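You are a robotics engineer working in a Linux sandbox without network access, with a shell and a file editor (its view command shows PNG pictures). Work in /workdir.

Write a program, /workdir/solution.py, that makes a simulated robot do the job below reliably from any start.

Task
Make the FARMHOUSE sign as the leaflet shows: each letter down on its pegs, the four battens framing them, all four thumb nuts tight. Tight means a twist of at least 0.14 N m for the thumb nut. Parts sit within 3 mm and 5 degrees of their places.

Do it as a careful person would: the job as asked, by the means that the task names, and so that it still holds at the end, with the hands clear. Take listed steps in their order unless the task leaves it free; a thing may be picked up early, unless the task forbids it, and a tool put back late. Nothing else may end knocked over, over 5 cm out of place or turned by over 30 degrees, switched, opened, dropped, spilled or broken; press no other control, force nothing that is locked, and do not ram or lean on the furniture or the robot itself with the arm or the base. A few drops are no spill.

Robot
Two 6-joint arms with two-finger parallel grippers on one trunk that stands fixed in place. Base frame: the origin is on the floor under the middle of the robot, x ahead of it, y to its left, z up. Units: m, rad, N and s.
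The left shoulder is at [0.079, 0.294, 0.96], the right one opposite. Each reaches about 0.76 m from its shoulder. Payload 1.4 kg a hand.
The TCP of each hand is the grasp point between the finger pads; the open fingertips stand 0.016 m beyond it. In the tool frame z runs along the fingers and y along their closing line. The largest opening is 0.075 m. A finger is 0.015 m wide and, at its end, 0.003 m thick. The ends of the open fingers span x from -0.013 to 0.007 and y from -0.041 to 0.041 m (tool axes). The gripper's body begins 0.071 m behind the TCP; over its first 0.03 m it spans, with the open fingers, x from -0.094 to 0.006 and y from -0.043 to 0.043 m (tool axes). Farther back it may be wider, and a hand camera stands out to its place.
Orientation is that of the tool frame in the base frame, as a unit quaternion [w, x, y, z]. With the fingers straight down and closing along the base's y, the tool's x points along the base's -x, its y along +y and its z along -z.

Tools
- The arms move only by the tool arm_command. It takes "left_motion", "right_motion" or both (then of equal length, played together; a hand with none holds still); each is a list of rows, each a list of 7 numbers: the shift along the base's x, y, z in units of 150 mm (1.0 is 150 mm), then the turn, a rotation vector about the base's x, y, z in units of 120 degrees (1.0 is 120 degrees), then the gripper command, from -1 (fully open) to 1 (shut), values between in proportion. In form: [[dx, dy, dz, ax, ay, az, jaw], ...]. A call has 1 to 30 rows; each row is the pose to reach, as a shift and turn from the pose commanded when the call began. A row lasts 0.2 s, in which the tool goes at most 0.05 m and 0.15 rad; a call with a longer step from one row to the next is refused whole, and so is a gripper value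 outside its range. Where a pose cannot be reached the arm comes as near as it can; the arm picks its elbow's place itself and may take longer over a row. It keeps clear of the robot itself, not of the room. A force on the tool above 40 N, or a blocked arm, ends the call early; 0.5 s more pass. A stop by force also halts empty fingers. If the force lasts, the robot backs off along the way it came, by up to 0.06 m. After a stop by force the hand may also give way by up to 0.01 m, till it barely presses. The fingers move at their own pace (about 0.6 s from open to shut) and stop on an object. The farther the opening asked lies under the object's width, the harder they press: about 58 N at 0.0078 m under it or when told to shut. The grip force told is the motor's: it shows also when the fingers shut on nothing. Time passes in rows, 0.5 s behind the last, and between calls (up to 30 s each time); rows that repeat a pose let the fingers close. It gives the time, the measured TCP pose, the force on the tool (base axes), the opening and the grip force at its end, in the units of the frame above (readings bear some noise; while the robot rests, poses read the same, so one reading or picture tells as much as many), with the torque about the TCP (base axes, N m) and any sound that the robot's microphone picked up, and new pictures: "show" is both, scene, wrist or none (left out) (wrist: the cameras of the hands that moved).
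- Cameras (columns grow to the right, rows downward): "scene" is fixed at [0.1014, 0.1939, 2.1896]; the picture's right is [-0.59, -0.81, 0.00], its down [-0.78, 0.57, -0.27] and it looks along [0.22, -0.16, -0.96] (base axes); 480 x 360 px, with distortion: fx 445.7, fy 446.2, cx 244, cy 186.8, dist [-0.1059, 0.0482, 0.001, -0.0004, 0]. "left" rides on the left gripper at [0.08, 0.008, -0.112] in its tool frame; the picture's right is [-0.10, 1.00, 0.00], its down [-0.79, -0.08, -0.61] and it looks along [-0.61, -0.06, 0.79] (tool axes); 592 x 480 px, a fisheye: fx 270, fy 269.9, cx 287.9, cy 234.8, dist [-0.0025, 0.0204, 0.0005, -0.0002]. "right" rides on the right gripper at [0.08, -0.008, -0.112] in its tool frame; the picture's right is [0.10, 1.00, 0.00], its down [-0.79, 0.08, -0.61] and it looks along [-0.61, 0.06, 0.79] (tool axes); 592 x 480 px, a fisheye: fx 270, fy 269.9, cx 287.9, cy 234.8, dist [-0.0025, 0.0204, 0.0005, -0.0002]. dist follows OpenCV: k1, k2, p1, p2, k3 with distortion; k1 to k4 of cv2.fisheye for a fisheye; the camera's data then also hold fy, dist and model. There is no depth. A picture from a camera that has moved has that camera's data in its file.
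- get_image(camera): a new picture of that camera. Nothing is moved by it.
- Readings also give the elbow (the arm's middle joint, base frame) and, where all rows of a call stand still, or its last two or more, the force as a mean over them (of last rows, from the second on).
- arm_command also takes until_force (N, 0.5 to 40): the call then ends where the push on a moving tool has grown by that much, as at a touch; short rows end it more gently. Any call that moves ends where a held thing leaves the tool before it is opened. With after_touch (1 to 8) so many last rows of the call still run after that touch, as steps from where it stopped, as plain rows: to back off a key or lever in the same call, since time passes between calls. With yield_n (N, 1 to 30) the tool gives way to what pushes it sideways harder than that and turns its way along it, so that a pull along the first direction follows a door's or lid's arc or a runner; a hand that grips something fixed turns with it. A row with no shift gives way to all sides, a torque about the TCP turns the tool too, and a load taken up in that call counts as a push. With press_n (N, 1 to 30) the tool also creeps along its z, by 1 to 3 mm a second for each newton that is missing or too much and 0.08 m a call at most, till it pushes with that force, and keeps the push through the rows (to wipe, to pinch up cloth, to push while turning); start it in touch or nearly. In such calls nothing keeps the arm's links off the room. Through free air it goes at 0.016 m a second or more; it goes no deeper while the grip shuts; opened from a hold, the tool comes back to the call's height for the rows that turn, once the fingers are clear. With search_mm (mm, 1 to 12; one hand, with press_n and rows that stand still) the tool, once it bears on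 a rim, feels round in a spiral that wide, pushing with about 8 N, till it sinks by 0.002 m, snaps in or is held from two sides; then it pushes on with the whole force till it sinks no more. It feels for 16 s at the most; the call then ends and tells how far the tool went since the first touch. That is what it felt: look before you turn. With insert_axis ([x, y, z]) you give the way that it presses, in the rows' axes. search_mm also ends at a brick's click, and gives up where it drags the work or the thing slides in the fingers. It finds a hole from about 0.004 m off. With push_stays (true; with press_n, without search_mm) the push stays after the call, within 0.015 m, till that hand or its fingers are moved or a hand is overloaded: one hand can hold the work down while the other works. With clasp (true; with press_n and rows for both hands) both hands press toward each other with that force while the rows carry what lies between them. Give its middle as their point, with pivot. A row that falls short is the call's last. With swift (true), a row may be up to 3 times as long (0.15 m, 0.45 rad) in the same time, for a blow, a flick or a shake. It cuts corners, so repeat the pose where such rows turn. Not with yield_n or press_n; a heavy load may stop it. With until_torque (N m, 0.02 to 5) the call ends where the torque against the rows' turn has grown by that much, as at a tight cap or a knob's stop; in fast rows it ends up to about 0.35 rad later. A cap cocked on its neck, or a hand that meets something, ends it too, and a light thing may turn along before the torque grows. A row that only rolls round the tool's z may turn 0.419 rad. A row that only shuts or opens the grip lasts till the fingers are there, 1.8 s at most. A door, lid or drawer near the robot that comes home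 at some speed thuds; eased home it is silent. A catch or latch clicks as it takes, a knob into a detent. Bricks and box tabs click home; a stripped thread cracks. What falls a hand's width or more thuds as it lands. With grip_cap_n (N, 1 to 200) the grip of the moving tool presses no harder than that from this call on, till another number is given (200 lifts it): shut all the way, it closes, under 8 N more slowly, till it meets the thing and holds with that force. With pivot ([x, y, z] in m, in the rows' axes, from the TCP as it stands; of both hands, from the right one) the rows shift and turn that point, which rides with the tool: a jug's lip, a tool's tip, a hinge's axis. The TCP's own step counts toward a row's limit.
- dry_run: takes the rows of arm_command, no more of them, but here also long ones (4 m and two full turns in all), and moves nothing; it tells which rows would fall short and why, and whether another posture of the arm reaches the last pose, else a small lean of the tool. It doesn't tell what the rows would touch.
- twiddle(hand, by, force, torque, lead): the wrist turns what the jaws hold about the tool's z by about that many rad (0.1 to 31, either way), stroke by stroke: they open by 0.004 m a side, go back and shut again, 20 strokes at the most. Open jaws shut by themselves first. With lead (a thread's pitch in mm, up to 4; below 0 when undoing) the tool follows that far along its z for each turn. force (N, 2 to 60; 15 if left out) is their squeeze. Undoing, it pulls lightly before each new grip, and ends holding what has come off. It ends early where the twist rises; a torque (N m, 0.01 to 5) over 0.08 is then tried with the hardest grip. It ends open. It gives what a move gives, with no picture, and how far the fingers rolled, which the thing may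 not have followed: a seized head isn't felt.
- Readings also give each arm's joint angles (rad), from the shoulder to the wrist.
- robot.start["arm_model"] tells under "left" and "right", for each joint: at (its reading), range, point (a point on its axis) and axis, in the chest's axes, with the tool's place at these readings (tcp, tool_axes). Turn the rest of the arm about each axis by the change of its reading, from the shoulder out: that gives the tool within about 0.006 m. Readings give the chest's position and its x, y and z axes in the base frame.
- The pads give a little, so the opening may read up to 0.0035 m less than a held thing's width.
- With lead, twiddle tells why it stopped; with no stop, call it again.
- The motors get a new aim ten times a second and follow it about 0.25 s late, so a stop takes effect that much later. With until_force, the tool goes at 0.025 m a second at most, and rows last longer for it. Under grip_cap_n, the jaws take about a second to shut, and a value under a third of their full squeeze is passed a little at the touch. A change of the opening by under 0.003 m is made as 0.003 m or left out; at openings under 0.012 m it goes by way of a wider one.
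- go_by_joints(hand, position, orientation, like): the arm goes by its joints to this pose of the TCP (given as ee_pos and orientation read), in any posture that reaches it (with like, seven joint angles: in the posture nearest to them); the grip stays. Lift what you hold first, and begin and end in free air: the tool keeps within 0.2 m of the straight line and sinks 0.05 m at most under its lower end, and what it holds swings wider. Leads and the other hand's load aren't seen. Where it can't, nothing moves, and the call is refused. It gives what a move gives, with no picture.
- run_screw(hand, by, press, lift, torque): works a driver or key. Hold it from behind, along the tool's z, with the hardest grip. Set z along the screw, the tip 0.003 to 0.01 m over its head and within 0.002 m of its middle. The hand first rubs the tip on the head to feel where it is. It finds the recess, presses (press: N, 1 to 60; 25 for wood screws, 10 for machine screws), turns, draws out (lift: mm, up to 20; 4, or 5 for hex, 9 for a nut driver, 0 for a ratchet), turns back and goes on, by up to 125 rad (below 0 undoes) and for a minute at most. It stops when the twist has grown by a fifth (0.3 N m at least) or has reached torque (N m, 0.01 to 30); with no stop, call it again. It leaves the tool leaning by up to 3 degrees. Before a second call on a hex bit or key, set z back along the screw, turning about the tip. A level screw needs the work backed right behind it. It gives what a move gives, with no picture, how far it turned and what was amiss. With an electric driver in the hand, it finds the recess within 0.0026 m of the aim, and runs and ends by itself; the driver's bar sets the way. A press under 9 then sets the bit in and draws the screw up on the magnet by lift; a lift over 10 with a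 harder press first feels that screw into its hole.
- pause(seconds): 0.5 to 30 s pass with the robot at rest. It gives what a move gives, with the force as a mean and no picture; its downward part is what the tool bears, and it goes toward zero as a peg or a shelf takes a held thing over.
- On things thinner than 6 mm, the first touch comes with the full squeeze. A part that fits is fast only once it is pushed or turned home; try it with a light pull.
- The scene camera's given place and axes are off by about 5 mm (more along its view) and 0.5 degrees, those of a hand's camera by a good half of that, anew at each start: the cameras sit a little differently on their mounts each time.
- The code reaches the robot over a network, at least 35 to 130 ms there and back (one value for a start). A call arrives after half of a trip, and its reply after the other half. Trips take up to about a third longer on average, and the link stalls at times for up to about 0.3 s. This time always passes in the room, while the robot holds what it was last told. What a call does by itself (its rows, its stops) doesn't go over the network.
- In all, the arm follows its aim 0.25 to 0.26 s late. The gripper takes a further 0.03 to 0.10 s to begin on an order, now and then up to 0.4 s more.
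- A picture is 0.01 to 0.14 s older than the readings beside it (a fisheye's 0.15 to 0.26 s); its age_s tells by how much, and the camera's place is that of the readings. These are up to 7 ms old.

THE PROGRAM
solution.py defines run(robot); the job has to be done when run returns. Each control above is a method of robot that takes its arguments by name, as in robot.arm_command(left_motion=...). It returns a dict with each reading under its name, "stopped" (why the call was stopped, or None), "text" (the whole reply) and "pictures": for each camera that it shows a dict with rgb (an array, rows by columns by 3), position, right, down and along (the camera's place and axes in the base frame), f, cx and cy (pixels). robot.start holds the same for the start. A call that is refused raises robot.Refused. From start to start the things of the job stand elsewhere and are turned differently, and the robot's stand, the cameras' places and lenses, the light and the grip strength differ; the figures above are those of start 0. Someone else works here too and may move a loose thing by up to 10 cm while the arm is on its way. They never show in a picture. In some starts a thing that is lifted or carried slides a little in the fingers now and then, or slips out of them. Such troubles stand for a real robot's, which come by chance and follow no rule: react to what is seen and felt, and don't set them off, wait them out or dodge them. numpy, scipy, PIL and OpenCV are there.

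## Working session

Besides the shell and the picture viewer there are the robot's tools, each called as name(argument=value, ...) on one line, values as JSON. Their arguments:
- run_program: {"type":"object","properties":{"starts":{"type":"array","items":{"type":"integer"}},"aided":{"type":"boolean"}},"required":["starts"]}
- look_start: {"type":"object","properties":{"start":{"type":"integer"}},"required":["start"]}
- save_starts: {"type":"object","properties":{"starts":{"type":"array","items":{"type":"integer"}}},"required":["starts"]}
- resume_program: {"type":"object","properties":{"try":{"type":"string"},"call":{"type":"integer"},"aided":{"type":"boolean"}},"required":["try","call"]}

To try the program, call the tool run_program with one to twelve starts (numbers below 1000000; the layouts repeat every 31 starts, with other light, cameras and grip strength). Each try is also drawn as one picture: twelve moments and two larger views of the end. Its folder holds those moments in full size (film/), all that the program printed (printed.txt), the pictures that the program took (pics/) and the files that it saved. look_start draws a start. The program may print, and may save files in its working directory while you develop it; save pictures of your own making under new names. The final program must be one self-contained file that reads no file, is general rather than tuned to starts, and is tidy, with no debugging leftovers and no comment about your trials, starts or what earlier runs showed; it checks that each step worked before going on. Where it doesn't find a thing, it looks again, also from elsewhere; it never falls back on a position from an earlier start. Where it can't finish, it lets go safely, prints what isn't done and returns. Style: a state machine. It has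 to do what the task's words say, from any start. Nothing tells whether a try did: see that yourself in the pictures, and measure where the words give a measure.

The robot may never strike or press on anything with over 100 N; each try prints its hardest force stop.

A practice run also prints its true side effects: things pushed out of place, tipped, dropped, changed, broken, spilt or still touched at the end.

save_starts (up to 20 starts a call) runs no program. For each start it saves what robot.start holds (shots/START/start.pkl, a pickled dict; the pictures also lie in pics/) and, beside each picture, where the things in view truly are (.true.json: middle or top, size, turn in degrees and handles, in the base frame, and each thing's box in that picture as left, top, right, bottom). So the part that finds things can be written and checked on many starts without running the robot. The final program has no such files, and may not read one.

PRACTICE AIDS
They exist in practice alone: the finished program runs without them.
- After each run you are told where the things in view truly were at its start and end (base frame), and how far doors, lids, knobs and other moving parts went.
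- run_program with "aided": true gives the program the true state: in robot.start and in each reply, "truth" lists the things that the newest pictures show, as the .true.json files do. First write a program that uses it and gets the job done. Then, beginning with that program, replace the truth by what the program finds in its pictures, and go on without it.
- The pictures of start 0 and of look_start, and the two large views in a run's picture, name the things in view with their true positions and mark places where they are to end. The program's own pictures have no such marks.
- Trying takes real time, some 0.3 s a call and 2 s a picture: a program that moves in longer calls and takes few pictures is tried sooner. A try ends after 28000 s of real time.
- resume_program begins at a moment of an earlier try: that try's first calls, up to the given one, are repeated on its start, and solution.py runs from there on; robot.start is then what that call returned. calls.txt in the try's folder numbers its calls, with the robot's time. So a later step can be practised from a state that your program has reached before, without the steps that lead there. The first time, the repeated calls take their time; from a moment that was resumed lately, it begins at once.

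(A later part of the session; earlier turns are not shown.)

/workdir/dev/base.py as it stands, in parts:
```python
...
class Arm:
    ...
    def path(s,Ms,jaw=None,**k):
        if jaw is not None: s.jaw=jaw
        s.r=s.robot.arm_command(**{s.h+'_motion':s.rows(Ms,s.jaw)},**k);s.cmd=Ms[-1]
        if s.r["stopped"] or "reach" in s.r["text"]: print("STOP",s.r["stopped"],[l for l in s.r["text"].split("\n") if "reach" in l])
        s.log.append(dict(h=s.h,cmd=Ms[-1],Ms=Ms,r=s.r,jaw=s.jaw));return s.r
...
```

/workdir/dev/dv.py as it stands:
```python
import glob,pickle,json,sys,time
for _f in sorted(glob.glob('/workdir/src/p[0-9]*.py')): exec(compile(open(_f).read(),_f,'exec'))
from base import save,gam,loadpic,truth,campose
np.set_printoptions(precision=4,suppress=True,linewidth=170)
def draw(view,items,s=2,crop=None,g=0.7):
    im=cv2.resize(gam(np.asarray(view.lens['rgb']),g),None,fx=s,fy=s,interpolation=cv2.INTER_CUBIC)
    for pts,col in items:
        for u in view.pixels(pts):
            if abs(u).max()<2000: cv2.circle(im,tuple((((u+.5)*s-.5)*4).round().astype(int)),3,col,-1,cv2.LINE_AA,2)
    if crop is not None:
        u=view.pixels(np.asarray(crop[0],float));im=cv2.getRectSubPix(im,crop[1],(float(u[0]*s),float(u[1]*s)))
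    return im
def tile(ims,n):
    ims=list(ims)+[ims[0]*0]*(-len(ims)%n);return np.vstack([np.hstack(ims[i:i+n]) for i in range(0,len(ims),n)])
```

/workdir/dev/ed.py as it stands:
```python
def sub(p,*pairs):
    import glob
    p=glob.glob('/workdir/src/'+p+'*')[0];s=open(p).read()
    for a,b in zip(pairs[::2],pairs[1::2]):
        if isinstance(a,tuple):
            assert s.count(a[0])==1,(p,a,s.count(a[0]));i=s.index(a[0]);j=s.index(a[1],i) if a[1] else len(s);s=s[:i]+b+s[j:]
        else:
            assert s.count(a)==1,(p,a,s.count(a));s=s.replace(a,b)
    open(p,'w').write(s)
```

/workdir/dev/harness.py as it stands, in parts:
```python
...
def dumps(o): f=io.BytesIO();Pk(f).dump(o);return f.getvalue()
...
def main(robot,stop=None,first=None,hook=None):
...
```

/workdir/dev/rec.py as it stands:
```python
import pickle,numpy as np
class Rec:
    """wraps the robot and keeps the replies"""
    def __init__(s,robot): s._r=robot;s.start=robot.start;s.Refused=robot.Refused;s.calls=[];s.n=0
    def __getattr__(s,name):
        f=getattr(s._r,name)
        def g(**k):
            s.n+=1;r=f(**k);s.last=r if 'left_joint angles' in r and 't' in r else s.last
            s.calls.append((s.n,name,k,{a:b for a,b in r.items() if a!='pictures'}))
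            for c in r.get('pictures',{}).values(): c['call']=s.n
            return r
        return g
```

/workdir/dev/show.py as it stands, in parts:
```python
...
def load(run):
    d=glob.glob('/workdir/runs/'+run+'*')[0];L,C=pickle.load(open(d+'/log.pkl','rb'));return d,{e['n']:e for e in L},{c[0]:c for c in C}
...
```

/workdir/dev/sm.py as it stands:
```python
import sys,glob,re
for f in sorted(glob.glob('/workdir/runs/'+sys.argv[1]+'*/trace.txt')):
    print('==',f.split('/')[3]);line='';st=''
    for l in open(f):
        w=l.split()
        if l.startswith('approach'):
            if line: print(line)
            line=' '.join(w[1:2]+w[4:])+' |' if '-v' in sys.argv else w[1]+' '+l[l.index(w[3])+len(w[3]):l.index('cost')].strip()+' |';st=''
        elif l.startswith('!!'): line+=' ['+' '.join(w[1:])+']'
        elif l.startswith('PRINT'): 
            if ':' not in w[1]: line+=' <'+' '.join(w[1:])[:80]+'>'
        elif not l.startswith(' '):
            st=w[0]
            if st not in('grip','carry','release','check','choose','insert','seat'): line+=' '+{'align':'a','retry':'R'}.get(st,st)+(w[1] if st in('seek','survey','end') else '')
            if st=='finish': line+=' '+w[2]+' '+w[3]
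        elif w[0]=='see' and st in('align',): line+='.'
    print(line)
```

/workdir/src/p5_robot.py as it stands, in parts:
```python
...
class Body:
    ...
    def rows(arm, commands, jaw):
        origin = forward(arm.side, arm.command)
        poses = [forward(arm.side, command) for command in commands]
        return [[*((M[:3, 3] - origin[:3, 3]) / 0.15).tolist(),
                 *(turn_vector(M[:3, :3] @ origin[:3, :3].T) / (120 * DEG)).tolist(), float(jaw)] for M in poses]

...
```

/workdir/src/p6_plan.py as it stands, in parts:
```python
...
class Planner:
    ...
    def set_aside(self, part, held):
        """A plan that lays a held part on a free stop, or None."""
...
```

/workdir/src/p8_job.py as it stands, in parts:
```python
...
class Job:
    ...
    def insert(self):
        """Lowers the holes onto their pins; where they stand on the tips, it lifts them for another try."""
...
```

```bash
cd /workdir; cat > dev/x4.py <<'E'
from ed import sub
sub('p5','''        text = self.robot.dry_run(**{arm.side + "_motion": self.rows(arm, commands, arm.jaw)})["text"]
        if "row 5:" in text:
            arm.refused.append(joints)
        return "row 5:" not in text
''','''        reply = self.robot.dry_run(**{arm.side + "_motion": self.rows(arm, commands, arm.jaw)})
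        short = "5" in reply.get(arm.side + " hand would fall short", "").split("(")[0]
        if short:
            arm.refused.append(joints)
        return not short
''')
sub('p8','''        self.plan = self.planner.set_aside(cell.load, held)
''','''        cell.load.pose = next(arm.tool @ grasp for arm, grasp in held.items())
        self.plan = self.planner.set_aside(cell.load, held)
''')
E
cd dev; python3 x4.py; cd ..; cat > solution.py <<'E'
import sys; sys.path.insert(0,'/workdir/dev')
import harness
def run(robot):
    harness.main(robot,stop=lambda j,n: n=='choose' and j.troubles>7)
E
```

```text
(no output)
```

run_program(starts=[0,3,5,8,2,17])

```text
start 0: the program ran to its end; ended at 751 s after 568 calls; force stops 0; side effects: none; picture: runs/019_start0/film.png
truly, at the start (base frame, m): short batten middle [0.357, 0.276, 0.747], turned -176.0 degrees; tin f letter middle [0.359, 0.346, 0.747], turned -106.0 degrees; tin a letter middle [0.292, 0.166, 0.746], turned -94.0 degrees; long batten middle [0.574, -0.093, 0.747], turned -90.0 degrees; tin r letter middle [0.481, 0.33, 0.746], turned 19.0 degrees; tin h letter middle [0.258, -0.02, 0.746], turned -164.0 degrees; short batten middle [0.572, -0.472, 0.747], turned -47.0 degrees; tin o letter middle [0.302, -0.501, 0.746], turned -9.0 degrees; tin u letter middle [0.292, -0.415, 0.746], turned -93.0 degrees; long batten middle [0.524, -0.073, 0.747], turned -90.0 degrees; tin s letter middle [0.27, -0.183, 0.746], turned -122.0 degrees; tin e letter middle [0.274, -0.272, 0.746], turned 67.0 degrees; tin m letter middle [0.299, 0.089, 0.746], turned -152.0 degrees; thumb nut middle [0.585, 0.27, 0.747], turned 115.0 degrees; thumb nut middle [0.623, -0.237, 0.739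], turned 11.0 degrees; thumb nut middle [0.596, 0.365, 0.739], turned -70.0 degrees
truly, at the end (base frame, m): short batten middle [0.418, 0.207, 0.757], turned -180.0 degrees; tin f letter middle [0.417, 0.158, 0.756], turned -90.0 degrees; tin a letter middle [0.418, 0.097, 0.756], turned -91.0 degrees; long batten middle [0.574, -0.093, 0.747], turned -90.0 degrees; tin r letter middle [0.417, 0.037, 0.756], turned -90.0 degrees; tin h letter middle [0.418, -0.083, 0.756], turned 90.0 degrees; short batten middle [0.419, -0.373, 0.757], turned 0.0 degrees; tin o letter middle [0.418, -0.143, 0.756], turned 90.0 degrees; tin u letter middle [0.418, -0.203, 0.756], turned -89.0 degrees; long batten middle [0.36, -0.083, 0.757], turned -90.0 degrees; tin s letter middle [0.418, -0.263, 0.756], turned 90.0 degrees; tin e letter middle [0.418, -0.323, 0.756], turned -90.0 degrees; tin m letter middle [0.418, -0.023, 0.756], turned -90.0 degrees; thumb nut middle [0.585, 0.27, 0.747], turned 115.0 degrees; thumb nut middle [0.623, -0.237, 0.739], turned 11.0 degrees; thumb nut middle [0.596, 0.365, 0.739], turned -70.0 degrees

start 3: the program ran to its end; ended at 651 s after 498 calls; force stops 0; side effects: none; picture: runs/019_start3/film.png
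truly, at the start (base frame, m): short batten middle [0.5, 0.415, 0.744], turned 13.0 degrees; tin f letter middle [0.342, 0.133, 0.746], turned -88.0 degrees; tin a letter middle [0.341, 0.245, 0.746], turned -128.0 degrees; long batten middle [0.624, 0.043, 0.747], turned -90.0 degrees; tin r letter middle [0.375, 0.381, 0.746], turned -104.0 degrees; tin h letter middle [0.342, 0.05, 0.746], turned -85.0 degrees; short batten middle [0.474, -0.364, 0.747], turned -6.0 degrees; tin o letter middle [0.303, -0.237, 0.746], turned -139.0 degrees; tin u letter middle [0.317, -0.38, 0.746], turned 123.0 degrees; long batten middle [0.684, -0.115, 0.739], turned 89.0 degrees; tin s letter middle [0.342, -0.116, 0.746], turned -86.0 degrees; tin e letter middle [0.426, -0.444, 0.746], turned 79.0 degrees; tin m letter middle [0.349, -0.027, 0.746], turned -83.0 degrees; thumb nut middle [0.706, 0.317, 0.739], turned 134.0 degrees; thumb nut middle [0.589, -0.369, 0.747], turned -96.0 degrees; thumb nut middle [0.497, 0.321, 0.747], turned 52.0 degrees
truly, at the end (base frame, m): short batten middle [0.466, 0.257, 0.757], turned 0.0 degrees; tin f letter middle [0.467, 0.207, 0.756], turned -90.0 degrees; tin a letter middle [0.467, 0.147, 0.756], turned -90.0 degrees; long batten middle [0.624, 0.043, 0.747], turned -90.0 degrees; tin r letter middle [0.467, 0.087, 0.756], turned -90.0 degrees; tin h letter middle [0.467, -0.033, 0.756], turned -89.0 degrees; short batten middle [0.467, -0.324, 0.757], turned 0.0 degrees; tin o letter middle [0.467, -0.093, 0.756], turned -90.0 degrees; tin u letter middle [0.467, -0.154, 0.756], turned -90.0 degrees; long batten middle [0.713, -0.118, 0.739], turned 88.0 degrees; tin s letter middle [0.467, -0.213, 0.756], turned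 -90.0 degrees; tin e letter middle [0.467, -0.273, 0.756], turned -90.0 degrees; tin m letter middle [0.467, 0.027, 0.756], turned -90.0 degrees; thumb nut middle [0.706, 0.317, 0.739], turned 134.0 degrees; thumb nut middle [0.589, -0.369, 0.747], turned -96.0 degrees; thumb nut middle [0.497, 0.321, 0.747], turned 52.0 degrees

start 5: the program ran to its end; ended at 891 s after 686 calls; force stops 0; side effects: none; picture: runs/019_start5/film.png
truly, at the start (base frame, m): short batten middle [0.572, 0.448, 0.747], turned -89.0 degrees; tin f letter middle [0.352, 0.171, 0.747], turned 71.0 degrees; tin a letter middle [0.418, 0.437, 0.746], turned -55.0 degrees; long batten middle [0.674, 0.007, 0.747], turned -90.0 degrees; tin r letter middle [0.392, 0.349, 0.746], turned -87.0 degrees; tin h letter middle [0.392, 0.1, 0.746], turned -85.0 degrees; short batten middle [0.38, -0.399, 0.747], turned -154.0 degrees; tin o letter middle [0.387, -0.319, 0.746], turned -100.0 degrees; tin u letter middle [0.526, -0.421, 0.744], turned 108.0 degrees; long batten middle [0.624, 0.027, 0.747], turned -90.0 degrees; tin s letter middle [0.392, -0.066, 0.746], turned -86.0 degrees; tin e letter middle [0.392, -0.232, 0.746], turned -88.0 degrees; tin m letter middle [0.392, 0.017, 0.746], turned -92.0 degrees; thumb nut middle [0.744, 0.373, 0.739], turned -71.0 degrees; thumb nut middle [0.775, -0.31, 0.739], turned 63.0 degrees; thumb nut middle [0.51, 0.425, 0.747], turned -91.0 degrees
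truly, at the end (base frame, m): short batten middle [0.518, 0.307, 0.757], turned -180.0 degrees; tin f letter middle [0.517, 0.257, 0.756], turned -90.0 degrees; tin a letter middle [0.517, 0.197, 0.756], turned -90.0 degrees; long batten middle [0.688, 0.008, 0.747], turned -92.0 degrees; tin r letter middle [0.517, 0.137, 0.756], turned -90.0 degrees; tin h letter middle [0.518, 0.017, 0.756], turned -90.0 degrees; short batten middle [0.518, -0.273, 0.757], turned -180.0 degrees; tin o letter middle [0.518, -0.043, 0.756], turned -90.0 degrees; tin u letter middle [0.518, -0.103, 0.756], turned -90.0 degrees; long batten middle [0.46, 0.017, 0.757], turned -90.0 degrees; tin s letter middle [0.518, -0.163, 0.756], turned 90.0 degrees; tin e letter middle [0.518, -0.223, 0.756], turned -90.0 degrees; tin m letter middle [0.517, 0.077, 0.756], turned -90.0 degrees; thumb nut middle [0.744, 0.373, 0.739], turned -71.0 degrees; thumb nut middle [0.775, -0.31, 0.739], turned 63.0 degrees; thumb nut middle [0.51, 0.425, 0.747], turned -91.0 degrees

start 8: the program ran to its end; ended at 716 s after 505 calls; force stops 0; side effects: none; picture: runs/019_start8/film.png
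truly, at the start (base frame, m): short batten middle [0.65, 0.252, 0.745], turned -106.0 degrees; tin f letter middle [0.304, 0.121, 0.746], turned -18.0 degrees; tin a letter middle [0.302, 0.291, 0.746], turned 50.0 degrees; long batten middle [0.624, -0.143, 0.747], turned -90.0 degrees; tin r letter middle [0.413, 0.268, 0.746], turned 1.0 degrees; tin h letter middle [0.305, -0.218, 0.746], turned 137.0 degrees; short batten middle [0.461, -0.55, 0.747], turned -160.0 degrees; tin o letter middle [0.342, -0.299, 0.746], turned -95.0 degrees; tin u letter middle [0.303, -0.486, 0.746], turned 115.0 degrees; long batten middle [0.574, -0.123, 0.747], turned -90.0 degrees; tin s letter middle [0.297, -0.407, 0.745], turned 16.0 degrees; tin e letter middle [0.623, -0.549, 0.746], turned 171.0 degrees; tin m letter middle [0.342, -0.133, 0.746], turned -92.0 degrees; thumb nut middle [0.705, 0.161, 0.739], turned 75.0 degrees; thumb nut middle [0.749, -0.423, 0.739], turned 80.0 degrees; thumb nut middle [0.492, 0.289, 0.747], turned 4.0 degrees
truly, at the end (base frame, m): short batten middle [0.468, 0.157, 0.757], turned 0.0 degrees; tin f letter middle [0.467, 0.107, 0.756], turned -89.0 degrees; tin a letter middle [0.467, 0.047, 0.756], turned -91.0 degrees; long batten middle [0.624, -0.143, 0.747], turned -90.0 degrees; tin r letter middle [0.467, -0.013, 0.756], turned -89.0 degrees; tin h letter middle [0.467, -0.133, 0.756], turned 90.0 degrees; short batten middle [0.468, -0.423, 0.757], turned -180.0 degrees; tin o letter middle [0.467, -0.193, 0.756], turned -89.0 degrees; tin u letter middle [0.467, -0.253, 0.756], turned -90.0 degrees; long batten middle [0.41, -0.133, 0.757], turned -90.0 degrees; tin s letter middle [0.467, -0.313, 0.756], turned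 -90.0 degrees; tin e letter middle [0.468, -0.373, 0.756], turned -90.0 degrees; tin m letter middle [0.467, -0.073, 0.756], turned -89.0 degrees; thumb nut middle [0.705, 0.161, 0.739], turned 75.0 degrees; thumb nut middle [0.749, -0.423, 0.739], turned 80.0 degrees; thumb nut middle [0.492, 0.289, 0.747], turned 4.0 degrees

start 2: the program ran to its end; ended at 574 s after 418 calls; force stops 0; side effects: none; picture: runs/019_start2/film.png
truly, at the start (base frame, m): short batten middle [0.402, 0.307, 0.747], turned 138.0 degrees; tin f letter middle [0.288, 0.349, 0.746], turned -155.0 degrees; tin a letter middle [0.253, 0.142, 0.746], turned 24.0 degrees; long batten middle [0.575, -0.039, 0.747], turned -93.0 degrees; tin r letter middle [0.292, 0.249, 0.746], turned -87.0 degrees; tin h letter middle [0.263, 0.02, 0.746], turned -25.0 degrees; short batten middle [0.336, -0.51, 0.747], turned 46.0 degrees; tin o letter middle [0.266, -0.253, 0.746], turned -69.0 degrees; tin u letter middle [0.292, -0.415, 0.746], turned -93.0 degrees; long batten middle [0.524, -0.073, 0.747], turned -90.0 degrees; tin s letter middle [0.292, -0.166, 0.746], turned -86.0 degrees; tin e letter middle [0.444, -0.449, 0.746], turned 58.0 degrees; tin m letter middle [0.292, -0.083, 0.746], turned -92.0 degrees; thumb nut middle [0.752, 0.183, 0.739], turned -154.0 degrees; thumb nut middle [0.669, -0.432, 0.739], turned 63.0 degrees; thumb nut middle [0.621, 0.293, 0.739], turned -105.0 degrees
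truly, at the end (base frame, m): short batten middle [0.417, 0.207, 0.757], turned -180.0 degrees; tin f letter middle [0.417, 0.157, 0.756], turned -90.0 degrees; tin a letter middle [0.417, 0.097, 0.756], turned -90.0 degrees; long batten middle [0.575, -0.039, 0.747], turned -93.0 degrees; tin r letter middle [0.417, 0.037, 0.756], turned -89.0 degrees; tin h letter middle [0.417, -0.083, 0.756], turned -90.0 degrees; short batten middle [0.417, -0.373, 0.757], turned 0.0 degrees; tin o letter middle [0.417, -0.143, 0.756], turned -90.0 degrees; tin u letter middle [0.417, -0.203, 0.756], turned -90.0 degrees; long batten middle [0.36, -0.082, 0.757], turned -90.0 degrees; tin s letter middle [0.417, -0.263, 0.756], turned -90.0 degrees; tin e letter middle [0.417, -0.323, 0.756], turned -90.0 degrees; tin m letter middle [0.417, -0.023, 0.756], turned -90.0 degrees; thumb nut middle [0.752, 0.183, 0.739], turned -154.0 degrees; thumb nut middle [0.669, -0.432, 0.739], turned 63.0 degrees; thumb nut middle [0.621, 0.293, 0.739], turned -105.0 degrees

start 17: the program ran to its end; ended at 1029 s after 771 calls; force stops 0; side effects: none; picture: runs/019_start17/film.png
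truly, at the start (base frame, m): short batten middle [0.467, 0.315, 0.747], turned 0.0 degrees; tin f letter middle [0.342, 0.133, 0.746], turned -88.0 degrees; tin a letter middle [0.475, 0.413, 0.742], turned 64.0 degrees; long batten middle [0.624, -0.043, 0.747], turned -90.0 degrees; tin r letter middle [0.333, 0.358, 0.746], turned 101.0 degrees; tin h letter middle [0.342, 0.05, 0.746], turned -85.0 degrees; short batten middle [0.607, -0.441, 0.747], turned 51.0 degrees; tin o letter middle [0.343, -0.102, 0.746], turned 179.0 degrees; tin u letter middle [0.322, -0.351, 0.746], turned -2.0 degrees; long batten middle [0.574, -0.023, 0.747], turned -90.0 degrees; tin s letter middle [0.355, -0.436, 0.746], turned 17.0 degrees; tin e letter middle [0.342, -0.282, 0.746], turned -88.0 degrees; tin m letter middle [0.326, -0.023, 0.746], turned -9.0 degrees; thumb nut middle [0.637, 0.313, 0.747], turned -135.0 degrees; thumb nut middle [0.73, -0.284, 0.739], turned -39.0 degrees; thumb nut middle [0.575, 0.438, 0.741], turned 157.0 degrees
truly, at the end (base frame, m): short batten middle [0.469, 0.258, 0.757], turned 0.0 degrees; tin f letter middle [0.468, 0.207, 0.756], turned -91.0 degrees; tin a letter middle [0.468, 0.147, 0.756], turned -91.0 degrees; long batten middle [0.624, -0.043, 0.747], turned -90.0 degrees; tin r letter middle [0.467, 0.087, 0.756], turned -91.0 degrees; tin h letter middle [0.467, -0.033, 0.756], turned -90.0 degrees; short batten middle [0.467, -0.322, 0.757], turned 0.0 degrees; tin o letter middle [0.468, -0.093, 0.756], turned 90.0 degrees; tin u letter middle [0.467, -0.153, 0.756], turned -90.0 degrees; long batten middle [0.347, -0.03, 0.747], turned -90.0 degrees; tin s letter middle [0.467, -0.213, 0.756], turned -90.0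 degrees; tin e letter middle [0.467, -0.273, 0.756], turned -90.0 degrees; tin m letter middle [0.467, 0.028, 0.756], turned -90.0 degrees; thumb nut middle [0.637, 0.313, 0.747], turned -135.0 degrees; thumb nut middle [0.73, -0.284, 0.739], turned -39.0 degrees; thumb nut middle [0.575, 0.438, 0.741], turned 157.0 degrees
```

```bash
cd /workdir; python3 dev/sm.py 019
```

```text
== 019_start0
 wake calibrate survey26 vet
56 H | a.. vet vet
85 M | a... vet vet vet
112 O | a.. vet
137 R | a.. vet
163 U | a.. vet
187 A | a.. vet
211 S | a.. vet
236 F | a.... vet
264 E | a.. R a.. R a.. vet
299 short batten | a.... R a..... R a..... R a... R a... R a.. R a..... R a... R a.. R [Trouble the short batten does not go onto its pins 382] recover set_aside let_go seek388 vet
394 short batten | a... R a... R a.... R a.. R a... vet
447 short batten | a... R a.. vet
482 long batten | a...... R a.... R a...... R a...... R a...... R a........ finish t740 rt1618 <Not done: long batten, thumb nut, thumb nut, thumb nut, thumb nut> end568
== 019_start17
 wake calibrate survey26 vet
55 H | a..... vet
85 M | a... R a... vet
117 O | a.. vet
140 R | a... R a... R a..... vet
186 U | a.. vet
210 A | a.. vet
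235 S | a... vet
262 F | a..... R a.... R a.. R a.. R a... R a... vet
325 E | a.. seek345 survey345 vet
393 short batten | a... vet
419 short batten | a... R a... R a... R a..... R a... R a. R a..... R a.. R a.. R [Trouble the short batten does not go onto its pins 493] recover set_aside let_go seek499 vet
505 short batten | a.... R a.. R a.. R a.... R a.. R a.. R a... vet
572 long batten | [Trouble the long batten lies otherwise than planned 576] recover let_go vet
586 long batten | [Lost the long batten does not show where it should be 590] recover let_go seek591 vet
606 long batten | a...... R a........ [Trouble the long batten is not down on its place 649] recover let_go vet
659 long batten | a.... R a........ R a.......... R a. [Lost the long batten does not show where it should be 711] recover set_aside let_go seek721 survey729 vet
763 long batten | [Lost the long batten does not show where it should be 767] recover let_go finish t1019 rt2024 <Not done: long batten, long batten, thumb nut, thumb nut, thumb nut, thumb nut> end771
== 019_start2
 wake calibrate survey26 vet
53 H | a.. vet
77 M | a.. vet
100 O | a.. R a.. R a... vet
135 R | a.... vet
164 U | a... vet
190 A | a.. vet
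215 S | a.... vet
243 F | a.. vet
267 E | a.. R a.. R a... vet
304 short batten | a... vet
330 short batten | a.. R a.... vet
367 long batten | [Lost the long batten does not show where it should be 371] recover let_go seek373 vet
388 long batten | a.... finish t563 rt1106 <Not done: long batten, thumb nut, thumb nut, thumb nut, thumb nut> end418
== 019_start3
 wake calibrate survey26 vet
55 H | a..... R a. vet vet vet vet vet
92 M | a... R a..... vet
128 O | a..... vet
157 R | a... R a.... vet
192 A | a.. vet
216 S | a.... vet
244 F | a... vet
270 E | a... vet
297 U stop | lay_down vet
321 U | a... R a... seek351 survey351 vet
392 short batten | a.... R a.... vet
429 short batten | a... R a.. vet
464 long batten | [Lost the long batten does not show where it should be 467] recover let_go seek469 vet
480 long batten | [Trouble the fingers missed the long batten 489] recover let_go finish t639 rt1190 <Not done: long batten, long batten, thumb nut, thumb nut, thumb nut, thumb nut> end498
== 019_start5
 wake calibrate survey26 vet
51 H | a.. vet
74 M | a.. R a... R a.. R a.. R a.. R a.. R a.. R a.... vet
138 O | a... R a.... R a... vet
180 R | a.. R a.. R a.. vet
216 A | a... R a.. R a..... vet
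259 S | a.. vet
284 F | a... vet
312 E | a.. R a.. vet
341 U stop | lay_down vet
366 U | a... vet
393 short batten | a.... R a... R a.... R a.. R a... R a..... R a... R a... R a.. R [Trouble the short batten does not go onto its pins 470] recover set_aside let_go seek476 vet
482 short batten | a.. R a.. vet
510 short batten | a... vet
541 long batten | [Lost the long batten does not show where it should be 545] recover let_go seek547 survey554 vet
571 long batten | [Lost the long batten does not show where it should be 574] recover let_go seek576 vet
591 long batten | a.... vet
627 long batten | [Trouble the fingers missed the long batten 638] recover let_go vet
652 long batten | [Trouble the fingers missed the long batten 663] recover let_go vet
677 long batten | [Lost the long batten does not show where it should be 680] recover let_go seek682 finish t885 rt1756 <Not done: long batten, thumb nut, thumb nut, thumb nut, thumb nut> end686
== 019_start8
 wake calibrate survey26 vet
55 H | a... vet
81 M | a.. R a.... vet
113 O | a.... vet
140 R | a... vet
167 U | a.. vet
193 A | a.. vet
218 S | a.. vet
243 F | a... vet
269 E | a.. R a... R a... vet
308 short batten | a.. R a.. R a... vet
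345 short batten | a.... [Trouble the short batten is not down on its place 375] recover let_go vet
380 short batten | a.. R a.... vet
416 long batten | [Lost the long batten does not show where it should be 420] recover let_go seek422 survey429 vet
444 long batten | [Lost the long batten does not show where it should be 448] recover let_go seek450 survey457 vet
472 long batten | a...... finish t705 rt1308 <Not done: long batten, thumb nut, thumb nut, thumb nut, thumb nut> end505
```

```bash
cd /workdir; awk '/^approach 299/,/^recover/' runs/019_start0/trace.txt | cut -c1-150 | head -120
```

```text
approach 299 t432 rt780 short batten  cost0.6 at(392,155,0) yaw43 tilt1 right w20 o36 p30 l0
  see 302 r 0.00/0 (0.0,0.0,-0.0) o36.0
    fit short batten 0.99/146 (-3.0,-2.7,-2.1) (-2.7,-3.0,-4.7) tilt1.7
  see 304 r 0.00/0 (0.0,0.0,-0.0) o36.0
    fit short batten 0.97/142 (0.1,1.2,-0.2) (-0.1,1.4,0.2) tilt1.3
grip 305 t442 rt792 
carry 307 t445 rt800 
  see 308 r 0.00/0 (0.0,0.0,-0.0) o19.0
    fit short batten 0.93/90 (0.2,0.5,-0.2) (0.7,-0.1,-0.7) tilt1.7
align 309 t450 rt807 
  see 310 r 0.98/565 (1.1,1.7,2.0) o19.0
    fit short batten 0.90/87 (1.3,2.3,40.4) (1.8,2.3,41.5) tilt0.6
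  see 312 r 0.98/566 (0.6,0.7,1.1) o19.0
    fit short batten 0.98/95 (1.2,-0.3,31.6) (0.7,-0.4,32.8) tilt0.6
  see 314 r 0.97/557 (0.4,-0.1,1.1) o19.0
    fit short batten 0.90/87 (-0.1,2.0,31.3) (-0.6,1.8,37.7) tilt3.2
  see 316 r 0.99/550 (-0.1,-0.4,0.7) o19.0
    fit short batten 0.95/94 (0.4,2.9,32.1) (2.2,2.8,34.5) tilt1.6
insert 316 t455 rt825 
    move 317 (2.4,11.3,11.2) F[-1.3, -1.3, 8.4]
retry 317 t458 rt836 
align 318 t460 rt841 
  see 319 r 0.98/594 (0.2,-0.4,1.2) o19.0
    fit short batten 0.94/92 (-0.6,-0.7,36.6) (-1.9,-0.8,31.7) tilt2.7
  see 321 r 0.99/551 (0.5,0.8,1.1) o19.0
    fit short batten 0.96/95 (1.8,3.1,31.1) (2.5,3.0,33.0) tilt1.0
  see 323 r 0.98/568 (0.1,-0.8,0.5) o19.0
    fit short batten 0.96/94 (0.3,-0.1,31.2) (0.6,-0.1,34.2) tilt1.6
  see 325 r 0.99/577 (-0.0,-0.2,0.4) o19.0
    fit short batten 0.98/97 (0.8,4.6,32.3) (0.3,4.6,34.1) tilt1.0
  see 327 r 0.98/569 (-0.2,-0.1,0.6) o19.0
    fit short batten 0.97/95 (0.4,4.5,32.6) (0.3,4.5,34.1) tilt0.8
insert 327 t467 rt866 
    move 328 (2.7,12.1,12.1) F[-1.5, -0.6, 8.8]
retry 328 t470 rt879 
align 329 t472 rt884 
  see 330 r 0.97/594 (0.0,-0.2,0.5) o19.0
    fit short batten 0.94/93 (-1.0,-1.3,35.0) (-2.0,-1.3,31.6) tilt1.7
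  see 332 r 0.98/564 (0.0,0.0,0.4) o19.0
    fit short batten 0.96/94 (1.1,1.5,32.1) (2.0,1.5,34.6) tilt1.3
  see 334 r 0.98/564 (0.2,0.5,0.5) o19.0
    fit short batten 0.96/93 (1.8,4.8,34.0) (0.9,4.8,33.3) tilt0.5
  see 336 r 0.99/573 (0.2,-0.5,0.2) o19.0
    fit short batten 0.96/95 (0.4,0.6,33.5) (1.7,0.6,35.2) tilt1.0
  see 338 r 0.99/578 (0.2,0.5,0.7) o19.0
    fit short batten 0.97/95 (2.3,2.8,34.1) (1.5,2.8,34.2) tilt0.2
insert 338 t478 rt905 
    move 339 (1.3,1.8,6.8) F[0.8, 2.2, 8.8]
retry 339 t482 rt915 
align 340 t483 rt920 
  see 341 r 0.93/559 (-1.5,0.5,-2.1) o19.0
    fit short batten 0.98/97 (-2.1,-4.9,32.3) (-1.7,-4.9,31.3) tilt0.8
  see 343 r 0.99/565 (0.5,-0.3,0.2) o19.0
    fit short batten 0.97/96 (2.8,2.0,33.8) (3.8,2.0,34.9) tilt0.7
  see 345 r 0.98/585 (0.4,-0.1,0.1) o19.0
    fit short batten 0.99/97 (1.4,3.5,34.3) (0.1,3.5,34.1) tilt0.4
insert 345 t486 rt930 
    move 346 (1.5,9.3,10.3) F[-2.6, 0.7, 9.1]
retry 346 t490 rt940 
align 347 t491 rt944 
  see 348 r 0.96/572 (-0.3,-0.9,-0.1) o19.0
    fit short batten 0.98/96 (-1.0,-5.8,35.0) (-0.7,-5.8,32.2) tilt1.5
  see 350 r 0.98/557 (0.7,-0.0,0.1) o19.0
    fit short batten 0.98/96 (0.8,3.2,32.8) (1.3,3.2,33.4) tilt0.3
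  see 352 r 0.98/569 (0.5,-0.3,0.4) o19.0
    fit short batten 0.99/98 (-0.2,1.5,32.5) (0.4,1.5,34.1) tilt0.8
insert 352 t494 rt955 
    move 353 (1.8,10.8,10.8) F[-2.5, -0.6, 9.9]
retry 353 t498 rt964 
align 354 t499 rt968 
  see 355 r 0.97/586 (-0.2,-1.0,0.0) o19.0
    fit short batten 0.94/92 (-1.2,-2.1,35.6) (-2.1,-2.2,31.4) tilt2.3
  see 357 r 0.98/556 (0.8,0.1,0.4) o19.0
    fit short batten 0.98/96 (1.2,2.7,32.0) (1.2,2.7,32.7) tilt0.8
insert 357 t501 rt975 
    move 358 (2.7,7.0,9.4) F[-2.2, -0.6, 9.8]
retry 358 t504 rt985 
align 359 t506 rt990 
  see 360 r 0.98/586 (-0.8,-0.5,0.0) o19.0
    fit short batten 0.98/96 (-1.2,-1.1,37.0) (-1.7,-1.1,35.6) tilt1.1
  see 362 r 0.99/551 (0.5,-0.6,-0.5) o19.0
    fit short batten 0.99/97 (1.6,3.6,30.7) (2.2,3.6,31.9) tilt0.9
  see 364 r 0.98/564 (0.3,-0.4,0.3) o19.0
    fit short batten 0.97/96 (-0.2,0.3,30.4) (0.3,0.2,33.3) tilt1.6
  see 366 r 0.98/570 (0.1,-0.8,-0.2) o19.0
    fit short batten 0.98/96 (0.3,1.4,33.4) (-0.4,1.4,29.7) tilt1.9
  see 368 r 0.99/562 (0.1,0.3,0.5) o19.0
    fit short batten 0.99/97 (-0.4,3.4,31.7) (-0.3,3.4,32.7) tilt0.6
insert 368 t513 rt1015 
    move 369 (0.3,7.5,9.6) F[-2.0, -1.5, 9.8]
retry 369 t516 rt1024 
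align 370 t518 rt1029 
  see 371 r 0.98/575 (0.2,-0.4,0.6) o19.0
    fit short batten 0.94/93 (-0.5,-1.4,35.2) (0.4,-1.5,35.9) tilt0.4
  see 373 r 0.99/573 (-0.3,-0.3,0.1) o19.0
    fit short batten 0.98/96 (0.9,0.2,32.4) (-0.0,0.1,29.5) tilt1.4
  see 375 r 0.98/553 (0.0,0.2,0.2) o19.0
    fit short batten 0.97/96 (-0.2,1.7,30.7) (0.6,1.7,32.8) tilt1.1
insert 375 t521 rt1045 
    move 376 (0.4,7.8,9.9) F[-1.2, 1.6, 10.0]
retry 376 t524 rt1055 
align 377 t526 rt1059 
  see 378 r 0.98/583 (0.3,-0.6,0.3) o19.0
    fit short batten 0.95/94 (-0.9,-1.0,35.3) (-0.2,-1.0,36.3) tilt0.5
  see 380 r 0.98/575 (0.2,-0.0,0.3) o19.0
    fit short batten 0.98/97 (1.4,0.7,31.7) (1.2,0.7,29.8) tilt1.0
insert 380 t528 rt1066 
    move 381 (1.7,1.9,6.6) F[-0.9, 2.2, 8.4]
retry 381 t531 rt1076 
!! Trouble the short batten does not go onto its pins 382
PRINT retry: the short batten does not go onto its pins
recover 382 t532 rt1081 
```

```bash
cd /workdir; f=$(ls shots/0/pics/*right*.true.json); python3 -c "
import json;T=json.load(open('$f'))
for t in (T if isinstance(T,list) else T['things'])[:30]: print(json.dumps(t)[:330])"; cat dev/lay.py | head -20; grep -n "align 309\|insert 316" runs/019_start0/trace.txt; sed -n 305,320p runs/019_start0/calls.txt | cut -c1-150
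```

```text
{"name": "short batten", "centre": [0.357, 0.276, 0.747], "size": [0.134, 0.02, 0.018], "yaw": -176.0, "tilt": 0, "foot_top_z": [0.738, 0.756], "box": [438, 173, 477, 235]}
{"name": "tin f letter", "centre": [0.359, 0.346, 0.747], "size": [0.043, 0.058, 0.016], "yaw": -106.0, "tilt": 19, "foot_top_z": [0.73, 0.764], "box": [467, 200, 493, 228]}
{"name": "tin a letter", "centre": [0.292, 0.166, 0.746], "size": [0.048, 0.058, 0.016], "yaw": -94.0, "tilt": 0, "foot_top_z": [0.738, 0.754], "box": [415, 147, 450, 186]}
{"name": "long batten", "centre": [0.574, -0.093, 0.747], "size": [0.6, 0.02, 0.018], "yaw": -90.0, "tilt": 0, "foot_top_z": [0.738, 0.756], "box": [124, 251, 347, 284]}
{"name": "tin r letter", "centre": [0.481, 0.33, 0.746], "size": [0.046, 0.058, 0.016], "yaw": 19.0, "tilt": 0, "foot_top_z": [0.738, 0.754], "box": [436, 244, 463, 267]}
{"name": "tin h letter", "centre": [0.258, -0.02, 0.746], "size": [0.046, 0.058, 0.016], "yaw": -164.0, "tilt": 0, "foot_top_z": [0.738, 0.754], "box": [311, 106, 355, 144]}
{"name": "short batten", "centre": [0.572, -0.472, 0.747], "size": [0.134, 0.02, 0.018], "yaw": -47.0, "tilt": 0, "foot_top_z": [0.738, 0.756], "box": [83, 234, 115, 267]}
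{"name": "tin o letter", "centre": [0.302, -0.501, 0.746], "size": [0.046, 0.058, 0.016], "yaw": -9.0, "tilt": 0, "foot_top_z": [0.738, 0.754], "box": [35, 116, 72, 156]}
{"name": "tin u letter", "centre": [0.292, -0.415, 0.746], "size": [0.046, 0.058, 0.016], "yaw": -93.0, "tilt": 0, "foot_top_z": [0.738, 0.754], "box": [69, 107, 109, 153]}
{"name": "long batten", "centre": [0.524, -0.073, 0.747], "size": [0.6, 0.02, 0.018], "yaw": -90.0, "tilt": 0, "foot_top_z": [0.738, 0.756], "box": [126, 235, 411, 268]}
{"name": "tin s letter", "centre": [0.27, -0.183, 0.746], "size": [0.046, 0.058, 0.016], "yaw": -122.0, "tilt": 0, "foot_top_z": [0.738, 0.754], "box": [199, 96, 242, 141]}
{"name": "tin e letter", "centre": [0.274, -0.272, 0.746], "size": [0.043, 0.058, 0.016], "yaw": 67.0, "tilt": 0, "foot_top_z": [0.738, 0.754], "box": [142, 91, 187, 145]}
{"name": "tin m letter", "centre": [0.299, 0.089, 0.746], "size": [0.05, 0.058, 0.016], "yaw": -152.0, "tilt": 0, "foot_top_z": [0.738, 0.754], "box": [369, 141, 409, 183]}
{"name": "thumb nut", "centre": [0.585, 0.27, 0.747], "size": [0.022, 0.022, 0.018], "yaw": 115.0, "tilt": 0, "foot_top_z": [0.738, 0.756]}
{"name": "thumb nut", "centre": [0.623, -0.237, 0.739], "size": [0.022, 0.022, 0.018], "yaw": 11.0, "tilt": 0, "foot_top_z": [0.73, 0.748]}
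{"name": "thumb nut", "centre": [0.596, 0.365, 0.739], "size": [0.022, 0.022, 0.018], "yaw": -70.0, "tilt": 0, "foot_top_z": [0.73, 0.748], "box": [432, 282, 441, 290]}
from dv import *
SP=pickle.load(open('/workdir/dev/startposes.pkl','rb'))
def layout(st):
    """board pose and parts in the base frame from the truth"""
    Bs=[]
    for h in SIDES:
        c=loadpic(f'/workdir/shots/{st}/pics/000_{h}.png');tool,g=SP[st,h]
        Bs.append(campose(c)@inverse(tool@nominal_mount(h)))
    T=truth(st);L=[t for t in T if t['name']=='long batten']
    x=np.mean([B[0,3] for B in Bs]);y=np.mean([B[1,3] for B in Bs]);yaw=np.mean([yaw_of(B) for B in Bs])
    return flat(x,y,0.748,yaw),T
if __name__=='__main__':
    ims=[]
    for st in range(31):
        B,T=layout(st);s=520
        im=np.full((360,640,3),255,np.uint8)
        def px(P): P=np.asarray(P);return np.int32(np.c_[320-P[:,1]*s-20,360-(P[:,0]-0.13)*s])
        def poly(P,c,th=1): cv2.polylines(im,[px(P)],True,c,th)
        poly(apply(B@MAT_PLACE,at_height(MAT.outline,0)),(0,160,0));poly(apply(B,at_height(BOARD.outline,0)),(90,60,20))
        for t in T:
280:align 309 t450 rt807 
289:insert 316 t455 rt825 
305 442.1 s arm_command
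306 443.6 s arm_command
307 445.4 s arm_command
308 445.5 s get_image
309 449.5 s arm_command
310 449.6 s get_image
311 451.5 s arm_command
312 451.6 s get_image
313 452.9 s arm_command
314 453.0 s get_image
315 455.4 s arm_command
316 455.5 s get_image
317 458.4 s arm_command
318 460.2 s arm_command
319 460.4 s get_image
320 462.6 s arm_command
```

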